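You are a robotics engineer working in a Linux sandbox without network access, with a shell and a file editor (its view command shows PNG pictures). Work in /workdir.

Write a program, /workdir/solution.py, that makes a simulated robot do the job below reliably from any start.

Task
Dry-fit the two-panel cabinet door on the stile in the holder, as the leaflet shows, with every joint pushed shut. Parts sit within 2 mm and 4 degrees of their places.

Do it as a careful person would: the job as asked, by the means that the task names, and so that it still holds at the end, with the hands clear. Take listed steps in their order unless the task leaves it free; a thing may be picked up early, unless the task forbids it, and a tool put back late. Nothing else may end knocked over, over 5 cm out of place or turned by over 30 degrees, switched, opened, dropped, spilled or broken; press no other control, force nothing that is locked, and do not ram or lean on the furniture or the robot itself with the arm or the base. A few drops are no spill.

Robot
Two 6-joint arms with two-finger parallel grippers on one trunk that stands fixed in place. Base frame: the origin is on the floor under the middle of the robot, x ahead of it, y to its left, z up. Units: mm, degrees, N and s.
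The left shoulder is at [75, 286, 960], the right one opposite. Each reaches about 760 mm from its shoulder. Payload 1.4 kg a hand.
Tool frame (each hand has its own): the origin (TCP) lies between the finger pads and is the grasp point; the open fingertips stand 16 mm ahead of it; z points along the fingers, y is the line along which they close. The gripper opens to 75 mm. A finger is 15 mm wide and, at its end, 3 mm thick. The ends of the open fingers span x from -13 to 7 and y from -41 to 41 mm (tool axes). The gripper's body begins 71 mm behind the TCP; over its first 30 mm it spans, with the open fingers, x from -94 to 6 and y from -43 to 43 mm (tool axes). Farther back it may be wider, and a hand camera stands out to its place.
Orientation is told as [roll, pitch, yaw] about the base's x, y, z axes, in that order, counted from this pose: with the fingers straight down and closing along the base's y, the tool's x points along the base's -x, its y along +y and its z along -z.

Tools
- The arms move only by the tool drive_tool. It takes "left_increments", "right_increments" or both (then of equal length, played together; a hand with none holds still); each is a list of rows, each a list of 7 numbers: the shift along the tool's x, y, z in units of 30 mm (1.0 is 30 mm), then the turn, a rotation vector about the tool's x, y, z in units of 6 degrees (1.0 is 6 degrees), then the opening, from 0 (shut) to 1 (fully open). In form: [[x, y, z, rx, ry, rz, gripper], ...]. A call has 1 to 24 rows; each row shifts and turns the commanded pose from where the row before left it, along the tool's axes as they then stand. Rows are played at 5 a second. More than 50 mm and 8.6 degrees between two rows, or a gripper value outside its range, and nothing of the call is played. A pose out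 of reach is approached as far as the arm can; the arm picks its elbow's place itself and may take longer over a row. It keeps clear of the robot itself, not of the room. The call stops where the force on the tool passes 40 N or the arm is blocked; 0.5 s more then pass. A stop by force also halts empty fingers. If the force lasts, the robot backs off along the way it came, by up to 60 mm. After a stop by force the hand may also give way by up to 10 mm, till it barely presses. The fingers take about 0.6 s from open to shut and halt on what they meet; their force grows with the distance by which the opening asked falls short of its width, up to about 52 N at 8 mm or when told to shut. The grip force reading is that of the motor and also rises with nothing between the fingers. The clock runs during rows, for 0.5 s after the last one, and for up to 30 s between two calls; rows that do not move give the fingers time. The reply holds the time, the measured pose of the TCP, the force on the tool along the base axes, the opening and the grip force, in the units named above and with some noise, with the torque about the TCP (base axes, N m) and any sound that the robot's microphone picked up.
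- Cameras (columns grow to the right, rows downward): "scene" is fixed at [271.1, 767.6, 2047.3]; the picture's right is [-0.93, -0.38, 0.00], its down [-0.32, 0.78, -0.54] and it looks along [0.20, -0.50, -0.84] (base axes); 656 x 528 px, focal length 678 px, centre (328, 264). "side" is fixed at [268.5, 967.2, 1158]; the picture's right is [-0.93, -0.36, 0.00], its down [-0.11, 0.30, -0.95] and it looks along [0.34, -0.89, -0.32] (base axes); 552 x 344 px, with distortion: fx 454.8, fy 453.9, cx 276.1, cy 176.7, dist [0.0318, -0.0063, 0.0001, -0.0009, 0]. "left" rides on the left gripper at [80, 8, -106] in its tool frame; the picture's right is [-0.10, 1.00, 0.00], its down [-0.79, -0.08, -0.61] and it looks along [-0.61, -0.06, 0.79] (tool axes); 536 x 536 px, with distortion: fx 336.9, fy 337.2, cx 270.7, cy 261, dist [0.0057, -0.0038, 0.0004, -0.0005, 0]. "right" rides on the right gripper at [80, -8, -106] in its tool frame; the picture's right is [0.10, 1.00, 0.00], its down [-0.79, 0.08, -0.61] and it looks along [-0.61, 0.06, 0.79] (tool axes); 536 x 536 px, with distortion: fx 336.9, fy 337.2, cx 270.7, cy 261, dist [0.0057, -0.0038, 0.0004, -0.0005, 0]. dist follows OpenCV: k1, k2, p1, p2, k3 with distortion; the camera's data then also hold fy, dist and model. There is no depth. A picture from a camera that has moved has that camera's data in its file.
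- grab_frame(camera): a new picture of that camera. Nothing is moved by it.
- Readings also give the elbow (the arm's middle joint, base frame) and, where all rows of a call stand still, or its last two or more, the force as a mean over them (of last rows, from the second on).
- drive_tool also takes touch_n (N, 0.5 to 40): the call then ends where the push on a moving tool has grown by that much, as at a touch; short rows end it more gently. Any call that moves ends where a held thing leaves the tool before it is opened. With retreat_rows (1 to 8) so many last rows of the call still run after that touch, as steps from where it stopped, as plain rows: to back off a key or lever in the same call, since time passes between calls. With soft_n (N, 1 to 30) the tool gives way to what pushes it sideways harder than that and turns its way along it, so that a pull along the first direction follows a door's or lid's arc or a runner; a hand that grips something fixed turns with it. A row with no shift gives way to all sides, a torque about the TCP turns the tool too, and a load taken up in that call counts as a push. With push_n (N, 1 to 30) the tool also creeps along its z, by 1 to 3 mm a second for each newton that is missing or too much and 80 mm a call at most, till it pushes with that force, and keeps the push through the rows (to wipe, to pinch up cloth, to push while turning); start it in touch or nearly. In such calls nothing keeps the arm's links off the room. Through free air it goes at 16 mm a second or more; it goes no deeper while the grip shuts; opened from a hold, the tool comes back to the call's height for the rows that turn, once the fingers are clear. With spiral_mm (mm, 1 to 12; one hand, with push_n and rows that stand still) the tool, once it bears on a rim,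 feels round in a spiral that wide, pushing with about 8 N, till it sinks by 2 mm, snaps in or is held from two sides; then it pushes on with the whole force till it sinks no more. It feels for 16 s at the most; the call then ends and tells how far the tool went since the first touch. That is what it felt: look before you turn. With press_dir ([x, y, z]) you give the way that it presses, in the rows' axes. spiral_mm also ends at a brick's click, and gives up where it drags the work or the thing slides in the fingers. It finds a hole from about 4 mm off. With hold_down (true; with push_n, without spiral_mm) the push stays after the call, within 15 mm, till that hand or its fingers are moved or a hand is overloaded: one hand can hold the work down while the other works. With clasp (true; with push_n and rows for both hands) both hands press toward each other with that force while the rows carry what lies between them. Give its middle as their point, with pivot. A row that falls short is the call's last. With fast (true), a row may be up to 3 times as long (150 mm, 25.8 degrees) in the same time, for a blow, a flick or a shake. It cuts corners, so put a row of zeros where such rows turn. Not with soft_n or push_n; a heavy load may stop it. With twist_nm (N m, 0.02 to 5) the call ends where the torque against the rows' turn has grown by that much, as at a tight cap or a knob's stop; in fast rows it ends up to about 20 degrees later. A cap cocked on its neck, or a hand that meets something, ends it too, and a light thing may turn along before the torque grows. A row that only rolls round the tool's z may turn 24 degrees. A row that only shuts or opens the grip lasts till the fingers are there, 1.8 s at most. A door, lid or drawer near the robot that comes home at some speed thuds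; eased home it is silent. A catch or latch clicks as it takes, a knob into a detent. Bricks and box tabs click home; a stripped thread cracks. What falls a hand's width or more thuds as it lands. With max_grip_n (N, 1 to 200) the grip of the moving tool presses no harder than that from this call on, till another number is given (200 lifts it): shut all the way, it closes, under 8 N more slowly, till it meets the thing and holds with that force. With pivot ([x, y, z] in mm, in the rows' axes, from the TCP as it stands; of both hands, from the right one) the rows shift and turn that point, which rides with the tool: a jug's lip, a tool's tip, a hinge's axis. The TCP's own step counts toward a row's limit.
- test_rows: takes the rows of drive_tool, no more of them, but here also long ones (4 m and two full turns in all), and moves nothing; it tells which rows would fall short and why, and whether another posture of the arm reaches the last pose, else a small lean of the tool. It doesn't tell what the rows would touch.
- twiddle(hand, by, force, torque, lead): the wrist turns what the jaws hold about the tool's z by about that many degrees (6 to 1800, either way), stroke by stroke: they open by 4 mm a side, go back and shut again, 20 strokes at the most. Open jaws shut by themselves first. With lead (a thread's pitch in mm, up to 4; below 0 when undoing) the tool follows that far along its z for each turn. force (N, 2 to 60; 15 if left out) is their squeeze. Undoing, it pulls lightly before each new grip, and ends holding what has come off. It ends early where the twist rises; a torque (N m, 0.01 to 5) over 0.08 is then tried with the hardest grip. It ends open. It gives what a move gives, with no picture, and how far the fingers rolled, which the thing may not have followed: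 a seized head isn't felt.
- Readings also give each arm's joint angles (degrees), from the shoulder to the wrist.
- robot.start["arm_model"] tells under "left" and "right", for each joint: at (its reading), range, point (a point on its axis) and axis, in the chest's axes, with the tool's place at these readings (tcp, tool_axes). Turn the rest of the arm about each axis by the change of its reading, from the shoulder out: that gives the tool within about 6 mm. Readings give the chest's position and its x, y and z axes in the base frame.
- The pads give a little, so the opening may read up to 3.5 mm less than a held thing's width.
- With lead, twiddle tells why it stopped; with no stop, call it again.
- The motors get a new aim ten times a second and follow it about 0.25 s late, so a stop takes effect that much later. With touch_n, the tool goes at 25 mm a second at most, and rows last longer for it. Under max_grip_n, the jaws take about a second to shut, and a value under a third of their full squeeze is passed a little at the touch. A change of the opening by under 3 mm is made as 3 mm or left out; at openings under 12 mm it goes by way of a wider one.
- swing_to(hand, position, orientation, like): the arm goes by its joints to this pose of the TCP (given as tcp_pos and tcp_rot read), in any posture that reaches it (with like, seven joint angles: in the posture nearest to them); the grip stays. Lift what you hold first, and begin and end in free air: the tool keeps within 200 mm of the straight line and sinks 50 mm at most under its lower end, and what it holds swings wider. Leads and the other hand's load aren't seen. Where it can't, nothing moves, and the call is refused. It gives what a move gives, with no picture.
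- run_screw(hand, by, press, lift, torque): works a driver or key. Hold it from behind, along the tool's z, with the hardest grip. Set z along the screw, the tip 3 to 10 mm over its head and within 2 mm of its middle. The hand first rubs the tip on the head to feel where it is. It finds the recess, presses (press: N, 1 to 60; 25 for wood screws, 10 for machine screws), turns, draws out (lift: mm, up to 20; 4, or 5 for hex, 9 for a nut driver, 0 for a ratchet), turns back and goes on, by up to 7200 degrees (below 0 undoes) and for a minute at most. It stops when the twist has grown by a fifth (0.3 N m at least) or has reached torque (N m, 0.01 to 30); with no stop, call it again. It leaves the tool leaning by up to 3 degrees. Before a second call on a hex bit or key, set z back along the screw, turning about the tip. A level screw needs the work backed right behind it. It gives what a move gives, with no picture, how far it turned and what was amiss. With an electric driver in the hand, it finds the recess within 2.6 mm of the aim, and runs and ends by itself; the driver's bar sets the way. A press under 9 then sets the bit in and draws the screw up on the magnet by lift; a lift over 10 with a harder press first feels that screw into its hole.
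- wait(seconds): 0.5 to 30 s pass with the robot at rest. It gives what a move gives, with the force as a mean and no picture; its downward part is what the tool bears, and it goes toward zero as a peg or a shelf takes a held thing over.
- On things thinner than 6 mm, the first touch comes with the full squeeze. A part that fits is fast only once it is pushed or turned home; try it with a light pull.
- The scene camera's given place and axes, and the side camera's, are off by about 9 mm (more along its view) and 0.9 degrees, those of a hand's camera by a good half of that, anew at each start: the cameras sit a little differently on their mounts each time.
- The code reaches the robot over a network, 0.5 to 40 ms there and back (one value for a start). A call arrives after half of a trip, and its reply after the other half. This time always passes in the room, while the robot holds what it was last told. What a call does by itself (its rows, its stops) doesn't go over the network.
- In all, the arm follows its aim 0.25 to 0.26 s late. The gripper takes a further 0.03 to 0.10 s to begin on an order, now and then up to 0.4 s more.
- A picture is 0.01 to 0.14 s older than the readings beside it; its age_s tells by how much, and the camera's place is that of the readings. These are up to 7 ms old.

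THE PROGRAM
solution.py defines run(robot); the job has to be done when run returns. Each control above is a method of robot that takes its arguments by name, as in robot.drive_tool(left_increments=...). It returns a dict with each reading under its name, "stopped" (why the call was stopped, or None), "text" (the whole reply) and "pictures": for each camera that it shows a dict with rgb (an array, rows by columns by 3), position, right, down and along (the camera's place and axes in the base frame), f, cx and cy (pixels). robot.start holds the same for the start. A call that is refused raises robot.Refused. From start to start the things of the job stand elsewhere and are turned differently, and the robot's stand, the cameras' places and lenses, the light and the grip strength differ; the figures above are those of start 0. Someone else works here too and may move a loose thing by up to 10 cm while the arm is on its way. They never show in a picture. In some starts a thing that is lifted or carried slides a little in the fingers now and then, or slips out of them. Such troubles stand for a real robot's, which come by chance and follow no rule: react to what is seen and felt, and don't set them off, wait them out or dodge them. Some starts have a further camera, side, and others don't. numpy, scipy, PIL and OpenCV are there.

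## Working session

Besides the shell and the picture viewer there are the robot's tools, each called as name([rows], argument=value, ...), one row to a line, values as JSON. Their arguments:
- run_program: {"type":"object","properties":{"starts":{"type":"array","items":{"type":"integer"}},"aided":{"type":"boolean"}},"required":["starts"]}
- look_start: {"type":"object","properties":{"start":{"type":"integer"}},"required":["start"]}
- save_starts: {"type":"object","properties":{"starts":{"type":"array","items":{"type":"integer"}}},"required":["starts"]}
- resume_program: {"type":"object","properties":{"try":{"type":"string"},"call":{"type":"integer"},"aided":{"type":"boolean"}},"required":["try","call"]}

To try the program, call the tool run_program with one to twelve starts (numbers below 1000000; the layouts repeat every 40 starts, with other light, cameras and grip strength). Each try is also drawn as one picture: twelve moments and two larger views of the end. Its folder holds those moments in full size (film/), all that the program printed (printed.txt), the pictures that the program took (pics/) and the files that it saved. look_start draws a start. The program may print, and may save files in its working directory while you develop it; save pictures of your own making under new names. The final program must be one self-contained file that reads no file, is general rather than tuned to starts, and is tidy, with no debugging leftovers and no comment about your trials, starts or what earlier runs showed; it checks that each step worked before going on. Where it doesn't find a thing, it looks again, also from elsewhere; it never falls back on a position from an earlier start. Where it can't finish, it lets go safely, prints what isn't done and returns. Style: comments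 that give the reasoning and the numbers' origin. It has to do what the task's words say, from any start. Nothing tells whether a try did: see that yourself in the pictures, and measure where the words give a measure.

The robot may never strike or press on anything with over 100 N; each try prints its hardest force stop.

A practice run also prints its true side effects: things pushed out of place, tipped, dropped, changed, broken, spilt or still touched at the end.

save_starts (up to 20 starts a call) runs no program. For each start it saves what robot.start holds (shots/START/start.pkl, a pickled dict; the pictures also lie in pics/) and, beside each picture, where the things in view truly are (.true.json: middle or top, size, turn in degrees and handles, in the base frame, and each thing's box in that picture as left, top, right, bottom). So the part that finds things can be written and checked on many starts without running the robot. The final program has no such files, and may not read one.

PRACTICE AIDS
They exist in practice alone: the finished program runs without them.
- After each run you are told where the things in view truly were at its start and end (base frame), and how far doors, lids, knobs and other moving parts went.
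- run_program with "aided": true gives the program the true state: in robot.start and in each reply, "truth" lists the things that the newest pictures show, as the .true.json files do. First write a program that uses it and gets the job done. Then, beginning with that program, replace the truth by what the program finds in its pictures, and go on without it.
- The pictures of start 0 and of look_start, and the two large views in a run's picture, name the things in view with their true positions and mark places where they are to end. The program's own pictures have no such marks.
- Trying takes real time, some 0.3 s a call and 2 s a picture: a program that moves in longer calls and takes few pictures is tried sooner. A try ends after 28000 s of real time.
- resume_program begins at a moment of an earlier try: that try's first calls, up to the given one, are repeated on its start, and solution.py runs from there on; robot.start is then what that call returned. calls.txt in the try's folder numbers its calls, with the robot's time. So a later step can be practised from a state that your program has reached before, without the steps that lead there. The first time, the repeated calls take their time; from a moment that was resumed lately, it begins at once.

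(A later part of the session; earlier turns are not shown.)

```bash
cd /workdir && cat src/j_fitting.py
```

```text
# ---------------------------------------------------------------------------
# Putting a part into its seat, and pushing it home
# ---------------------------------------------------------------------------

SHUT = 0.9                              # a joint with a smaller gap (mm) is taken as shut
NEARLY = 1.4                            # the last pushes on the upper stile shut such a gap below
FORCES = (18, 27, 35, 41)               # push fits take up to about 25 N; the robot stops at 40
FLANK = np.array([5.4, 0, 2])           # on the straight side of the shut fingers
# What the pictures cannot resolve is searched for, a little way along and across the door.
SEARCH = ((0, 0), (0, 0), (0, 1.5), (0, -1.5), (1.5, 0), (-1.5, 0))
FEELING = (0, 2.2, -2.2, 4.4, -4.4)     # a groove catches a panel's edge from 1.9 mm off
DAB = 7.5                               # how far a panel is set in: its bevel takes 4 mm


class NoGroove(Setback):
    """A panel's corner has not found its groove."""


def look_at_joint(cell, freedom, least=0.42):
    """Both hand cameras look, so that neither has to judge a distance along its line of sight."""
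    standing = cell.door and cell.door[0] not in freedom.members
    return cell.locate(cell.arms, [freedom] + (cell.rocking() if standing else []), 16, least)


def lower_edge(arm, way):
    """The two ends of the held part's lower edge, in the tool's frame."""
    half, up = way.seat.kind.shape.half, np.sign(way.seat.T[2, 2])
    return apply(inv(way.flip @ arm.grasp), [(s * half[0], 0, -half[2] * up) for s in (-1, 1)])


def line_up(cell, arm, way, offset):
    """Brings the part's lower edge to just above where it goes in."""
    seat = way.seat
    beyond = seat.kind.shape.half[1] * 0.65 if seat.wedge else 0
    for height in (7, 4, 4, 4, 4):
        views = look_at_joint(cell, cell.in_jaws(arm))
        if height == 7 and seat.kind.lopsided and groove_contrast(cell, views, arm.held) < -0.06:
            arm.grasp = TWIST @ arm.grasp
            arm.carry()
            raise Setback(f"the {arm.held.name} has its groove on the other side")
        goal = shift(*offset) @ way.tool(arm.grasp, seat.entry + height, way.tilt, beyond)
        ends = lower_edge(arm, way)
        off = apply(arm.tool(), ends) - apply(goal, ends)
        say('line', height, off.ravel())
        if height == 4 and norm(off[:, :2]).max() < 1.0 and np.abs(off[:, 2]).max() < 3:
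            return
        arm.settle(goal, 0.8, points=ends)


def entered(cell, arm, seat, depth, within=8):
    """Looks whether the held part is so deep in its seat at both ends; beside it, it is 13 mm off."""
    look_at_joint(cell, cell.in_jaws(arm))
    misses = seat.misses(arm.held.T)
    say('entered', misses.ravel(), arm.force, np.array([cell.lean(r) for r in seat.rails]))
    return misses[:, 2].max() < seat.entry - depth and np.abs(misses[:, :2]).max() < within


def plug_in(cell, arm, way, offset):
    """Lowers a part onto its tapered tenons; tells whether it went past their tips."""
    seat, part = way.seat, arm.held
    arm.move(shift(*offset) @ way.tool(arm.grasp, seat.entry - 3, 0), speed=3)
    say('down', seat.misses(part.T).ravel(), arm.force)
    if seat.misses(part.T)[:, 2].max() > seat.entry - 3.5:
        arm.shove(4, 6, sway=sway(seat))
    return entered(cell, arm, seat, 2)


def feel_for_groove(arm, corner, dabs, free):
    """Dabs a corner of the held panel down at one place after the other, until it sinks in."""
    for above, below in dabs:
        arm.settle(above, 0.9, 3, [corner], free)
        say('above', (apply(arm.tool(), corner) - apply(above, corner)))
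        for force in (0, 1.2):          # on its bevel it needs a little push
            arm.move(below, speed=3, force=-force * Z, point=corner)
            sunk = DAB + (apply(below, corner) - apply(arm.tool(), corner))[2]
            say('dab', force, (apply(arm.tool(), corner) - apply(below, corner)), arm.force)
            if not 1.2 < sunk < 4.5:
                break
        if sunk > 3:
            return below
        arm.move(above, speed=4)
    raise NoGroove


def corners_in(cell, arm, way, offset):
    """Sets a panel's corners into their grooves one after the other, as each rail sways by itself."""
    ends, level = lower_edge(arm, way), shift(*offset) @ way.tool(arm.grasp, way.seat.entry, way.lean)
    choices = []
    for (first, second), cant in itertools.product((ends, ends[::-1]), (7, 4.5, 0)):
        low = apply(level, first)
        along = unit(apply(level, second) - low)
        canted = tipped(level, np.cross(along, Z), cant, low)
        cost = strain(arm, shift(z=[[4], [-DAB]]) @ canted, arm.width, cell.obstacles(arm.held))[0]
        choices.append((min(cost, 2) - cant / 7, first, second, low, along, canted))
    _, first, second, low, along, canted = min(choices, key=lambda choice: choice[0])
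    say('cant', np.array([c[0] for c in choices]))
    # Each corner comes down a little inward, clear of the floor of its groove.
    sunk = feel_for_groove(arm, first, [shift(*(across * X + 1.8 * along)) @ shift(z=[4, -DAB]) @ canted
                                        for across in FEELING], True)
    motion = shift(*-2.8 * along) @ sunk @ inv(canted)
    feel_for_groove(arm, second, [
        tipped(motion @ np.array([canted, level]), np.cross(along, X), across / 121 / DEG, apply(motion, low))
        for across in FEELING], False)


def slide_in(cell, arm, way, offset):
    """Lowers a panel past its bevel into both grooves, and then on as far as the hand can go."""
    seat = way.seat
    try:
        corners_in(cell, arm, way, offset)
    except NoGroove:
        return False
    if not entered(cell, arm, seat, 4 - way.lean / 15, 5):
        return False
    stages = np.split(np.linspace(seat.entry - 14, way.hold, 10), [2, 4])
    for heights in stages if way.hold < seat.entry - 14 else ():
        arm.through([arm.solve(way.tool(arm.grasp, height, 0))[0] for height in heights], 8)
        say('slid', seat.misses(arm.held.T).ravel(), arm.force)
        height = seat.misses(arm.held.T)[:, 2].max()
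        if height > heights[-1] + 8:    # the hand cants it; let go, it goes on by itself
            way.hold = min(height, seat.entry - 7.5)
            arm.move(way.tool(arm.grasp, way.hold, 0), speed=3)
            return entered(cell, arm, seat, 4, 5)
    return True


def stand_up(arm, way):
    """Rights a part that leans in the mouth of its seat, so that it slides home.

    For that the jaws open to a loose fork: it need not be in line with the part, so it gets farther.
    """
    part, upright = arm.held, way.tool(arm.grasp, way.hold, -1)
    angles, near_tip = np.arange(0, 41, 5), apply(upright, 16 * Z) - X * arm.gripped / 2
    forks = 5 + arm.gripped * np.cos(angles * DEG) + (part.kind.way_out(arm.grasp) - 10) * np.sin(angles * DEG)
    goals = (tipped(upright, unit(np.cross(upright[:3, 2], X)), angles[:, None], near_tip)
             @ shift(y=(forks - arm.gripped) / 2 * np.sign(upright[0, 1])))
    best = np.argmax(np.minimum(arm.solve(goals)[1], 10))
    arm.relax()
    arm.held, part.T = None, way.seat.T @ shift(z=way.hold) @ way.flip
    arm.jaws(forks[best])
    arm.move(goals[best], speed=3)
    say('stood up', angles[best], forks[best], log6(inv(goals[best]) @ arm.tool()))


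def release(arm, way):
    """A panel drops out of the way by itself; from other parts the hand draws back."""
    part = arm.held
    if way.lean > 8 or part.shape is PANEL and way.hold > way.seat.entry - 20:
        stand_up(arm, way)
    else:
        arm.relax()
    arm.held = None
    if part.shape is PANEL:
        arm.jaws(50)
    else:
        draw_back(arm, part)


def wedge_in(cell, arm, way, offset):
    """Sets the tilted stile's foot into the holder, draws it against the near blocks and rights it.

    The arm is too soft to press by overshooting, so it is told the forces: down, and toward itself.
    """
    seat, ends = way.seat, lower_edge(arm, way)

    def go(stages, down, back):
        path, _ = arm.solve(np.array([shift(*offset) @ way.tool(arm.grasp, seat.entry - depth, tilt, beyond)
                                      for depth, tilt, beyond in stages]))
        arm.through(list(path), 8, force=-down * Z - back * X, point=ends.mean(0))
        say('wedge', np.array(stages[-1]), seat.misses(arm.held.T).ravel(), arm.force, arm.width)

    go([(2, way.tilt, 0.65 * seat.kind.shape.half[1])], 1, 0)
    go([(3, way.tilt, 0)], 2, 3)
    if way.tilt > way.lean:
        go([(4, tilt, 0) for tilt in np.linspace(way.tilt, way.lean, 4)], 1, 1.5)
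    if way.lean:                        # let go at the mouth, it rights itself by its weight
        return entered(cell, arm, seat, 0.5, 4)
    go([(7, 0, 0), (10, 0, 0)], 0, 0)
    if not entered(cell, arm, seat, 3, 5):
        return False
    # The end blocks are lower than those at the sides, and leave a millimetre of play.
    offset = offset * Y
    arm.settle(shift(*offset) @ way.tool(arm.grasp, seat.entry - 10, 0), 0.7, points=ends, free=False)
    go([(15, 0, 0), (21, 0, 0)], 0, 0)
    if not entered(cell, arm, seat, 16, 5):
        return False
    go([(seat.entry, 0, 0)], 0, 0)
    return True


def sway(seat):
    """How much a push may swing across the door: a fraction of a newton tips the rails."""
    return 0.25 if seat.rails else 1.0


def coaxing(seat, part):
    """The sideways force that frees a loose fit: toward its lower end, and against its tilt."""
    ends, up = seat.misses(part.T)[:, 2], part.T[:3, 2] * np.sign(part.T[2, 2])
    force = seat.T[:3, 0] * np.clip((ends[0] - ends[1]) / 2, -4, 4) - X * np.clip(40 * up[0], -3, 3)
    return 0 * Z if seat.joints or seat.rails else force


def push_home(cell, arm, way):
    """Pushes a gripped part down to where it is to be let go, unless it slides in the jaws."""
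    seat, part, grasp = way.seat, arm.held, arm.grasp
    for count, force in enumerate(seat.pushes):
        gap = seat.misses(part.T)[:, 2].max() - way.hold
        if gap < SHUT + count / 2 or norm(log6(inv(grasp) @ arm.grasp)[:3]) > 3.5:
            break
        arm.shove(min(gap, 14), force, aside=coaxing(seat, part), sway=sway(seat))
        say('push', force, seat.misses(part.T).ravel(), arm.force, 'give %.1f' % arm.give(arm.q))
        look_at_joint(cell, cell.in_jaws(arm, 3))
        say('   seen', seat.misses(part.T).ravel(), log6(inv(grasp) @ arm.grasp), np.array([cell.lean(r) for r in seat.rails]))
    # A rail can swivel on its tenon; it is left square, for the panels' sake. Others are left upright.
    if seat.rails and abs(cell.lean(seat.rails[0])) > 1.5:
        arm.move(seat.upright @ inv(seat.T) @ arm.tool(), speed=3)
    askew = log6(inv(seat.T @ way.flip) @ part.T)[5] * part.T[2, 2]
    if abs(askew) > 1.2 and part.name == "rail":
        arm.move(about(part.T[:3, 3], rz(-askew)) @ arm.tool(), speed=3)
        say('square', askew, log6(inv(seat.T @ way.flip) @ part.T))


def in_seat(seat, part, mm):
    """A part in its seat can slide up and down, rock a little, and has some play."""
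    half = seat.kind.shape.half
    foot = part.T @ shift(z=(10 - half[2]) * np.sign(part.T[2, 2]))
    rock = min(1.5, mm / half[0] / DEG)
    return Freedom([part], foot, [0.5, 0.3, mm, 1.0, rock, min(1.0, 0.3 / half[0] / DEG)])


def follow_down(cell, way, part):
    """Finds a loose-fitting part that was let go: it may have slid home, part way, or not at all."""
    seat, perched = way.seat, part.T
    views = [cell.view(arm) for arm in cell.arms]
    cell.bodies.remove(part)
    cell.look(cell.arms, cell.rocking() if cell.door else (), 24, views)
    cell.bodies.append(part)
    results = []
    for height in (None, *np.arange(0, seat.misses(perched)[:, 2].max() + 4, 8)):
        part.T = perched if height is None else seat.T @ shift(z=height) @ way.flip
        fit = Fit(views, [part], cell.bodies, [in_space(part, 3, 4) if height is None
                                               else in_seat(seat, part, 3)], 12)
        results.append((fit.evidence([part]) * (0.9 if height is None else 1), part.T))
    evidence, part.T = max(results, key=lambda result: result[0])
    say('followed', np.array([e for e, _ in results]), seat.misses(part.T).ravel())
    if evidence < 0:
        cell.lose(part)
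        raise Setback(f"the {part.name} is gone from its seat")


def fit_part(cell, plan, part):
    arm, way, seat = plan.arm, plan.way, plan.way.seat
    half = seat.kind.shape.half
    mouth = seat.T[:3, 3] + Z * (seat.entry - half[2])
    cell.attend(arm, [way.tool(arm.grasp, seat.entry + 16, way.tilt), way.tool(arm.grasp, way.hold, way.lean)],
                mouth + corners((-half[0], 0, 3), (half[0], 0, 25)) @ cell.holder.T[:3, :3].T,
                part.shape is PANEL)
    insert = plug_in if seat.joints else wedge_in if seat.wedge else slide_in
    for along, across in SEARCH:
        offset = cell.holder.T[:3, :3] @ (along, across, 0)
        line_up(cell, arm, way, offset)
        above = arm.tool()
        if insert(cell, arm, way, offset):
            break
        arm.move(shift(z=above[2, 3] - arm.tool()[2, 3] + 3) @ arm.tool())
    else:
        raise Setback(f"the {part.name} does not go in")
    if not way.lean:
        with contextlib.suppress(Setback):
            push_home(cell, arm, way)
    release(arm, way)
    part.examined = True
    if not seat.joints:
        follow_down(cell, way, part)
        if seat.flip(part) is None:
            raise Setback(f"the {part.name} has not gone into its seat")
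    cell.seat(seat, part, way.flip)


def press_pose(cell, arm, seat, point, force):
    """The cheapest way to set the shut fingers on a point, and the tool's point that bears."""
    part = seat.part
    heading, pitch, roll = grid(range(-90, 91, 15), [*range(0, 76, 6), 90], range(-90, 91, 30))
    level = pitch == 90
    R = rz(heading) @ ry(-pitch) @ DOWN @ rz((roll - heading) * ~level)
    # The tips' lowest edge bears; it is set a little short, as the tips' end holds better on a
    # narrow top than their flank.
    tip = corners((-4.5, -2.5, 16), (3.5, 2.5, 16))
    low = np.exp(-(R @ tip.T)[:, 2] / 0.5)
    bearing = np.where(level[:, None], FLANK, (low / low.sum(1, keepdims=True)) @ tip)
    T = pose(R, point - (R @ bearing[..., None])[..., 0])
    q, leeway = arm.solve(np.array([shift(z=14) @ T, shift(z=-8) @ T]))
    # Closing across the door, the tips would be narrow enough to sink into a mortise.
    i = np.flatnonzero((leeway.min(0) > 8) & (np.abs(R[:, 0, 1]) < 0.75))
    gap = body_gap(arm.balls(q[1, i], 0), ARM_RADII, cell.obstacles(*cell.door))
    door = body_gap(arm.balls(q[0, i], 0), ARM_RADII, cell.door) - 10
    give = arm.give(q[1, i])
    # On a swaying, narrow edge only the level flank stays put, but it makes the arm very soft.
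    skids = bool(seat.rails) * (part.shape.half[1] < 6 or force < 5) * 3 * np.abs(R[i, 0, 2])
    cost = np.full(len(T), np.inf)
    cost[i] = (np.where(level[i], 1.2, pitch[i] / 40 + skids) + np.abs(roll[i]) / 300 + give / 10
               + np.maximum(force - LONGEST_LEAD / give, 0) / 8
               + cramp(np.minimum(gap, 2 * door), leeway.min(0)[i]))
    best = cost.argmin()
    return cost[best], T[best], bearing[best]


def lowered(seat, part, x, by):
    """Where the part is if it has gone down at x; a long one then turns about its other end."""
    if len(seat.joints) < 2 or not x:
        return shift(z=-by) @ part.T
    return part.T @ about(-x * X, ry(by / (2 * x) / DEG * np.sign(part.T[2, 2])))


def press(cell, seat, x, forces):
    """Presses on a part's top at x along it, harder and harder, until that joint has gone down.

    A door that leans is first drawn upright, by the friction of a light touch.
    """
    part = seat.part

    def spot(T=None):
        return apply(upward(part.T if T is None else T), (x, 0, part.shape.half[2]))

    def gap():
        return np.interp(x, part.shape.half[0] * np.array([-1, 1]), seat.misses(part.T)[:, 2])

    def look(mm):
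        look_at_joint(cell, in_seat(seat, part, mm))
        part.T = seat.snap(part.T)

    def right_door():
        astray = (spot() - spot(seat.upright))[0]
        if seat.rails and abs(astray) > (4 if max(forces) > 1 else 1.5):
            arm.move(shift(-astray) @ arm.tool(), speed=3, force=-2 * Z, point=bearing)
            say('righted', astray)

    options = [(*press_pose(cell, arm, seat, spot(), np.median(forces)), arm) for arm in cell.arms]
    cost, T, bearing, arm = min(options, key=lambda option: option[0])
    if np.isinf(cost):
        raise NoWay("no hand reaches where the part has to be pressed")
    start, stroke = gap(), 7 if seat.joints else 30
    cell.shut(arm)
    cell.attend(arm, [shift(z=14) @ T, T], spot() + corners((0, -25, 2), (0, 25, 20)))
    for height in (6, 3):
        look(1.5)
        T[:3, 3] = spot() - T[:3, :3] @ bearing
        arm.settle(shift(z=height) @ T, points=[bearing])
    arm.move(shift(z=-2) @ T, speed=3)
    for force in forces:
        right_door()
        before = apply(arm.tool(), bearing)[2]
        arm.shove(np.clip(gap(), 0, stroke), force, bearing, coaxing(seat, part), sway(seat))
        sunk = max(before - apply(arm.tool(), bearing)[2], 0)
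        part.T = lowered(seat, part, x, np.clip(gap(), 0, sunk))
        look(1.5 + sunk / 2)
        astray = apply(arm.tool(), bearing) - spot()
        say('press', arm.name, x, force, 'give %.1f pitch %.0f sunk %.1f' % (arm.give(arm.q), angle_between(T[:3, 2], -Z), sunk), seat.misses(part.T).ravel(), astray, np.array([cell.lean(r) for r in seat.rails]))
        if gap() < max(SHUT, start - 7 if len(seat.joints) > 1 else 0) or norm(astray[:2]) > 7:
            break
    right_door()
    arm.move(shift(z=20) @ arm.tool())


def rub_loose(cell, seat):
    """Frees a panel that hangs askew, with a corner on the ledge at the end of the stile's groove.

    Pressing would only wedge it. The fingertips bear on its face, low down, and draw it sideways.
    """
    ends = seat.misses(seat.part.T)[:, 2]
    along, across = seat.T[:3, 0] * np.sign(ends[0] - ends[1]), seat.T[:3, 1] * np.sign(seat.T[0, 1])
    spot = seat.T[:3, 3] - 36 * Z - 3 * across
    heading, dip, roll = grid(range(-30, 31, 10), (5, 15, 25, 35), range(-90, 91, 45))
    R = rz(heading) @ ry(dip - 90) @ DOWN @ rz(roll)
    hands = pose(R, spot - 16 * R[..., 2])
    costs = [strain(arm, np.array([hands @ shift(z=-45), shift(*8 * (along - across)) @ hands]), 0,
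                    cell.obstacles()) + angle_between(R[..., 2], across) / 90 for arm in cell.arms]
    if np.isinf(np.min(costs)):
        raise NoWay("no hand reaches the panel's face")
    arm, hand = np.unravel_index(np.argmin(costs), np.shape(costs))
    arm, hand = cell.arms[arm], hands[hand]
    cell.shut(arm)
    cell.attend(arm, [hand @ shift(z=-45), hand], spot + corners((-20, -50, 0), (-5, 50, 90)))
    look_at_joint(cell, in_seat(seat, seat.part, 2.5))
    arm.settle(hand @ shift(z=-6))
    for way, force in ((0, 3 * across), (10, 4 * across + 3 * along), (10, 0 * across)):
        arm.move(shift(*way * along) @ hand, speed=2, force=force, point=16 * Z)
        say('rub', arm.name, log6(inv(hand) @ arm.tool()), arm.force, true(cell, 'door panel'))
    arm.move(arm.tool() @ shift(z=-45))


def inspect(cell, seat):
    """Measures how far a part stands proud of its seat, looking from elsewhere if need be."""
    part = seat.part
    for arm in (None, *cell.arms):
        with contextlib.suppress(Setback):
            if arm:
                cell.watch(arm, apply(part.T, part.shape.vertices) + 3 * Z, fresh=[arm.q])
            look_at_joint(cell, in_seat(seat, part, 2.5), 0.65 if part.shape is STILE else 0.5)
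            say('seated', seat.name, seat.misses(part.T).ravel(), np.array([cell.lean(r) for r in seat.rails]))
            if seat.flip(part) is not None:
                gaps, part.T = seat.gaps(part.T), seat.snap(part.T)
                return gaps
    cell.lose(part)
    raise Setback(f"the {part.name} is not in its seat")


def drive_home(cell, seat):
    """Presses on a part until all its joints are shut, and leaves the door upright.

    Tells the widest gap that is left. A panel has 3 mm of room under the upper stile. That stile
    stands 150 mm above where the door leans from, so it may lean by about a degree only.
    """
    last = seat is cell.seats[-1]
    allowed = 2.5 if seat.kind is PANEL_KIND else SHUT if last else NEARLY
    for count in range(1 + 3 * max(len(seat.joints), 1)):
        gaps = inspect(cell, seat)
        if seat.kind is PANEL_KIND and np.ptp(gaps) > 4:
            rub_loose(cell, seat)
        elif gaps.max() > allowed and not seat.joints:
            press(cell, seat, 0, (3, 5, 8))
        elif gaps.max() > allowed:
            # Pressed at an end, a stile may just see-saw about a tight joint in its middle.
            joint = 1 if last and count % 2 == 0 and gaps[1] > 2 else gaps.argmax()
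            press(cell, seat, seat.joints[joint], FORCES)
        elif seat.rails and abs(np.mean([*map(cell.lean, seat.rails)])) > (1.0 if last else ASKEW):
            press(cell, seat, 0, [1])
        else:
            return gaps.max()
    return inspect(cell, seat).max()
```

```bash
cd /workdir && cat src/l_job.py src/h_plan.py
```

```text
# ---------------------------------------------------------------------------
# The job
# ---------------------------------------------------------------------------

ATTEMPTS = 10                           # at one seat


def take_stock(cell):
    """What was taken for the holder counts as that only once a hand's camera has seen it."""
    if not (cell.left.sightings or cell.right.sightings):
        cell.missing = kit()
        find_holder(cell)
    survey(cell)


def choose(cell, seat):
    """The loose part that is to go into the seat."""
    parts = [body for body in cell.bodies if body.shape is seat.kind.shape and body not in cell.door]
    if not parts:
        raise Setback(f"there is nothing to make the {seat.name} of")
    if seat.kind is STILE_KIND:
        # A stile on or behind the holder must go first: later it could not be got at.
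        return max(parts, key=lambda part: apply(part.T, STILE.vertices)[:, 0].max()
                   - 3 * body_gap(apply(part.T, STILE_KIND.balls), STILE_KIND.radii, [cell.holder],
                                  bench=False))
    # The hand's camera trails below it, so the parts nearest to the robot are in its way.
    started = [part for part in parts if seat.flip(part) is not None]
    return min(started or parts, key=lambda part: min(pick_cost(cell, part), 9) + part.T[0, 3] / 200)


def fill(cell, seat):
    """Goes on from whatever state the work is in, until the seat holds its part."""
    for count in range(8):
        part = cell.left.held or cell.right.held
        if not part:
            survey(cell)
            part = choose(cell, seat)
            if (flip := seat.flip(part)) is not None:
                return cell.seat(seat, part, flip)
        elif not part.examined:
            check_grip(cell, cell.hand_with(part))
        if part.shape is PANEL and part.carrier and pick_cost(cell, part) > 0.3 + 0.2 * count:
            with contextlib.suppress(NoWay):
                bring_round(cell, part.carrier)
                continue
        plan = Plan(cell, part, seat)
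        if np.isinf(plan.cost):
            if cell.hand_with(part):
                put_down(cell, cell.hand_with(part))
            raise Setback(f"no grasp gets the {part.name} into its seat")
        say('plan %.1f' % plan.cost, plan.arm.name, log6(plan.grasp.T), plan.lean, plan.way and (plan.way.lean, plan.way.hold))
        if not cell.hand_with(part):
            take(cell, plan, part)
        elif plan.way:
            return fit_part(cell, plan, part)
        else:
            hand_over(cell, plan, part)
    raise Setback(f"the {part.name} keeps changing hands")


def regain(cell):
    """After a setback: notes what has slipped out, and gets the hands clear of what they are at."""
    for arm in cell.arms:
        arm.failures += 1
        if arm.slipped():
            cell.lose(arm.held)
            arm.held = None
        elif arm.held:
            arm.held.examined = False
    for arm in sorted(cell.arms, key=lambda arm: bool(arm.held)):
        with contextlib.suppress(Setback):
            arm.relax()
            if cell.gaps(arm, arm.q) < 8 and (arm.held or arm.width > 2):
                arm.jaws(0 if arm.held else max(arm.opening, arm.width + 12))
            for _ in range(4):
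                if cell.gaps(arm, arm.q) < 8:
                    arm.move(shift(z=25) @ arm.tool() if arm.held else arm.tool() @ shift(z=-25))
    for arm in cell.arms:
        with contextlib.suppress(Setback):
            if not arm.held:
                cell.park(arm)


def persist(cell, step, attempts=ATTEMPTS):
    for cell.setbacks in range(attempts):
        try:
            return step()
        except Setback as setback:
            print(f"setback: {setback}")
            say('SETBACK', setback)
            regain(cell)
            if cell.setbacks == attempts - 1:
                raise


def complete(cell, seat):
    say('=====', seat.name)
    if seat in cell.open_seats():
        fill(cell, seat)
    # What stays just a little proud is pushed home by the parts above.
    if drive_home(cell, seat) > 4 and not seat.joints:
        cell.door.remove(seat.part)
        seat.part.jammed = True
        raise Setback(f"the {seat.name} is jammed")


def finish(cell):
    """If the upper stile is at its height over the lower one, all joints between them are shut."""
    top = cell.seats[-1]
    complete(cell, top)
    if inspect(cell, top).max() > 1.5 * SHUT:
        raise Setback("the joints do not shut")


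def run(robot):
    cell = Cell(robot)
    try:
        for arm in cell.arms:
            arm.anchor()
        persist(cell, functools.partial(take_stock, cell), 4)
        for seat in cell.seats:
            persist(cell, functools.partial(complete, cell, seat))
        persist(cell, functools.partial(finish, cell))
        print("The door is together.")
    except Setback:
        print("not done:", ", ".join(seat.name for seat in cell.open_seats()) or "the last joints")
    for arm in cell.arms:
        with contextlib.suppress(Setback):
            if arm.held:
                persist(cell, functools.partial(put_down, cell, arm), 3)
    try:
        persist(cell, functools.partial(put_back, cell), 4)
    except Setback:
        print("not done: the panels' stand is not back in its place")
    for arm in cell.arms:
        with contextlib.suppress(Setback):
            cell.park(arm)


# ---------------------------------------------------------------------------
# Planning: which hand grips a part how, and whether it has to change hands on its way
# ---------------------------------------------------------------------------

HANDOVER = 1.0                          # costs are counted in hand-overs


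def cramp(gap, leeway, fine=False):
    """What it costs to work close to things, or close to the arm's limits."""
    return np.where((gap > 0.5) & (leeway > 1), 0.7 * np.clip(1 - gap / 8, 0, 1)
                    + (1.8 if fine else 0.6) * np.clip(1 - leeway / 35, 0, 1) ** 2, np.inf)


def strain(arm, poses, opening, things):
    """What it costs the arm to take up each of a few poses in turn, for a stack of such choices."""
    q, leeway = arm.solve(poses)
    leeway, gap = leeway.min(0), np.zeros(leeway.shape[1:])
    gap[leeway > 1] = body_gap(arm.balls(q[:, leeway > 1], opening), ARM_RADII, things).min(0)
    return cramp(gap, leeway)


def pick_pose(arm, part, grasp, lean):
    """Where the jaws shut. A leaning hand tips the part into line as it grips and lifts."""
    T = part.T @ grasp
    across = unit(T[..., :3, 1] * (1, 1, 0))
    outward = np.sign((across * (T[..., :3, 3] - (60, 300 * arm.side, 0))).sum(-1, keepdims=True))
    return tipped(T, np.cross(across * outward, Z), lean)


def pick_opening(width, lean):
    return np.minimum(width + 20 + lean / 2, OPEN)


def pick_options(cell, arm, part):
    """The cost of each grasp for taking the part from where it rests, and the lean it needs."""
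    grasps = part.kind.grasps
    best, leans = np.full(len(grasps.T), np.inf), np.zeros(len(grasps.T))
    for lean in part.kind.leans:
        T = pick_pose(arm, part, grasps.T, lean)
        q, leeway = arm.solve(np.array([T, T @ shift(z=-grasps.approach / 2),
                                        T @ shift(z=-grasps.approach), shift(z=part.kind.lift) @ T]))
        leeway, cost = leeway.min(0), grasps.cost + (lean / 25) ** 2
        i = np.flatnonzero((leeway > 1) & (cost < best))
        balls = arm.balls(q[:3, i], pick_opening(grasps.width[i], lean))
        cost = cost[i] + cramp(body_gap(balls, ARM_RADII, cell.obstacles()).min(0), leeway[i])
        leans[i[cost < best[i]]] = lean
        best[i] = np.minimum(best[i], cost)
    return best, leans


def pick_cost(cell, part):
    return min(pick_options(cell, arm, part)[0].min() for arm in cell.arms)


class Fitting:
    """One way to put a part into its seat: turned by a flip, and leaning toward the robot."""

    def __init__(self, seat, flip, lean, hold):
        self.seat, self.flip, self.lean, self.hold = seat, flip, lean, hold
        self.tilt = max(lean, seat.wedge)       # as it arrives

    def tool(self, grasp, height, tilt, beyond=0.0):
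        """The tool's pose with the part above its seat, tilted toward the robot about its foot.

        The foot is the near lower edge, `beyond` mm farther from the robot than in the seat.
        """
        seat, half = self.seat, self.seat.kind.shape.half
        # Deep in its seat, the part takes the rails along.
        T = seat.upright if seat.rails and height < seat.entry - 8 else seat.T
        axis, up = T[:3, 0] * -np.sign(T[1, 0]), upward(T)[:3, 2]
        away = np.cross(up, axis)
        T = pose(EYE, up * height + away * beyond) @ T
        return tipped(T @ self.flip @ grasp, axis, tilt, T[:3, 3] - up * half[2] - away * half[1])


def seat_options(cell, arm, part, seat, grasps):
    """The cost of each grasp for fitting the part, and the way that it would be fitted."""
    best, ways = np.full(len(grasps.T), np.inf), np.full(len(grasps.T), None)
    things = cell.obstacles(part)
    for (lean, hold, extra), flip in itertools.product(seat.ways, part.kind.flips):
        way = Fitting(seat, flip, lean, hold)
        cost = grasps.cost + extra
        i = np.flatnonzero(cost < best)
        G = grasps.T[i]
        last = way.tool(G, hold, lean)
        back = grasps.back[i] * (part.shape is not PANEL)       # a panel drops out of the way
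        q, leeway = arm.solve(np.array([last, last @ shift(z=-back), way.tool(G, seat.entry - 2, lean),
                                        way.tool(G, seat.entry + 10, way.tilt)]))
        leeway = leeway.min(0) - 3
        i, q, leeway = i[leeway > 1], q[:, leeway > 1], leeway[leeway > 1]
        gap = body_gap(arm.balls(q, grasps.width[i] + 6), ARM_RADII, things).min(0)
        cost = cost[i] + cramp(gap, leeway, True) + bool(seat.joints) * arm.give(q[0]) / 25
        ways[i[cost < best[i]]] = way
        best[i] = np.minimum(best[i], cost)
    return best, ways


class Meetings:
    """Random poses of a part in the air over the bench, where both hands may reach it."""

    def __init__(self, cell, part):
        self.cell, self.part, count = cell, part, 700
        x = max(cell.holder.T[0, 3] - 150, 390)
        self.T = pose(Rotation.random(count, random_state=cell.rng).as_matrix(),
                      cell.rng.uniform((x - 30, -70, 860), (x + 40, 70, 1080), (count, 3)))

    def reached(self, arm, grasps):
        return arm.solve(self.T @ grasps.T[:, None])[1] > 20

    def costs(self, giver, given, taken):
        """For every pair of a grasp of the giver and one of the other hand."""
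        chances = self.reached(giver, given) @ self.reached(giver.other, taken).T.astype(float)
        cost = np.full(chances.shape, np.inf)
        holding = hand_centres(given.T, given.width + 6)
        taking = hand_centres(taken.T, pick_opening(taken.width, 0) - 6)
        for i, row in enumerate(chances):
            j = np.flatnonzero(row > 1)
            gap = ball_gap(holding[i], HAND_BALLS[:, 3], taking[j], HAND_BALLS[:, 3])
            cost[i, j] = np.where(gap > 4, HANDOVER + 1 / row[j] + np.clip(1 - gap / 16, 0, 1),
                                  np.inf)
        return cost

    def best(self, giver, given, taken):
        """The part's pose at which one pair of grasps has the most room, or None."""
        taker, kind, things = giver.other, self.part.kind, self.cell.obstacles(self.part)
        (a, a_leeway), (b, b_leeway) = (
            arm.solve(self.T @ G.T @ shift(z=np.linspace(0, -G.approach, 3))[:, None])
            for arm, G in ((giver, given), (taker, taken)))
        leeway = np.minimum(a_leeway, b_leeway).min(0)
        i = np.flatnonzero(leeway > 8)
        a, b = giver.balls(a[:, i], given.width + 8), taker.balls(b[:, i], taken.width + 14)
        part, arms = apply(self.T[i], kind.balls), slice(len(HAND_BALLS), None)
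        room = np.minimum.reduce([
            body_gap(a, ARM_RADII, things).min(0), body_gap(b, ARM_RADII, things).min(0),
            body_gap(part, kind.radii, things),
            *(ball_gap(p[0][:, arms], ARM_RADII[arms], q[0], ARM_RADII) for p, q in ((a, b), (b, a))),
            *(ball_gap(p[0][:, arms], ARM_RADII[arms], part, kind.radii) for p in (a, b))])
        hands = np.minimum(ball_gap(a[0], ARM_RADII, b, ARM_RADII),
                           ball_gap(a, ARM_RADII, b[0], ARM_RADII)).min(0)
        cost = self.T[i, 2, 3] / 200 - np.minimum(room, 45) / 30 - np.minimum(leeway[i], 50) / 50
        cost[(room < 18) | (hands < 2)] = np.inf
        return self.T[i[cost.argmin()]] if np.isfinite(cost).any() else None


def cheapest(cost, count):
    index = np.argsort(cost)[:count]
    return index[np.isfinite(cost[index])]


class Plan:
    """The cheapest chain of grasps from where a part is into its seat; only its start is kept.

    `arm` has or takes the part by `grasp` (leaning by `lean`). It then fits it in the `way`
    given, or else passes it on at the pose `meeting` to the other hand's grasp `taken`.
    """

    def __init__(self, cell, part, seat):
        self.part, grasps, self.cost = part, part.kind.grasps[:], np.inf
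        # What has failed is not just repeated: each setback makes the choice more random.
        grasps.cost = grasps.cost + cell.rng.uniform(0, 0.2 * min(cell.setbacks, 6), len(grasps.cost))
        self.way = self.meeting = None
        ends = {arm: seat_options(cell, arm, part, seat, grasps) for arm in cell.arms}
        holder = cell.hand_with(part)
        if holder:
            held = Grasps(holder.grasp[None], np.array([holder.width]),
                          np.array([0.5 * max(holder.failures - 1, 0)]), part.kind.way_out(holder.grasp[None]))
            starts = {holder: (held, np.zeros(1), np.zeros(1))}
        else:
            starts = {arm: (grasps, *pick_options(cell, arm, part)) for arm in cell.arms}
        for arm, (first, cost, leans) in starts.items():
            end, ways = seat_options(cell, arm, part, seat, first) if holder else ends[arm]
            i = np.argmin(cost + end)
            if cost[i] + end[i] < self.cost:
                self.cost, self.way = cost[i] + end[i], ways[i]
                self.arm, self.grasp, self.lean = arm, first[i], leans[i]
        meetings = Meetings(cell, part)
        for twice, (arm, (first, cost, leans)) in itertools.product((0, 1), starts.items()):
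            end = ends[arm if twice else arm.other][0]
            if cost.min() + end.min() + (1 + twice) * HANDOVER >= self.cost:
                continue
            i, k = cheapest(cost, 12 if twice else 36), cheapest(end, 16 if twice else 48)
            if twice:
                j = np.arange(len(grasps.T))
                back = meetings.costs(arm, grasps[k], grasps).T + end[k]
            else:
                j, back = k, end[k, None]
            there = cost[i, None] + meetings.costs(arm, first[i], grasps[j]) + grasps.cost[j]
            for _ in range(25):
                total = there + back.min(1)
                a, b = np.unravel_index(total.argmin(), total.shape)
                c = back[b].argmin()
                if total[a, b] >= self.cost:
                    break
                if twice and meetings.best(arm.other, grasps[j[b]], grasps[k[c]]) is None:
                    back[b, c] = np.inf
                elif (meeting := meetings.best(arm, first[i[a]], grasps[j[b]])) is None:
                    there[a, b] = np.inf
                else:
                    self.cost, self.way, self.meeting = total[a, b], None, meeting
                    self.arm, self.grasp, self.lean = arm, first[i[a]], leans[i[a]]
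                    self.taken = grasps[j[b]]
```

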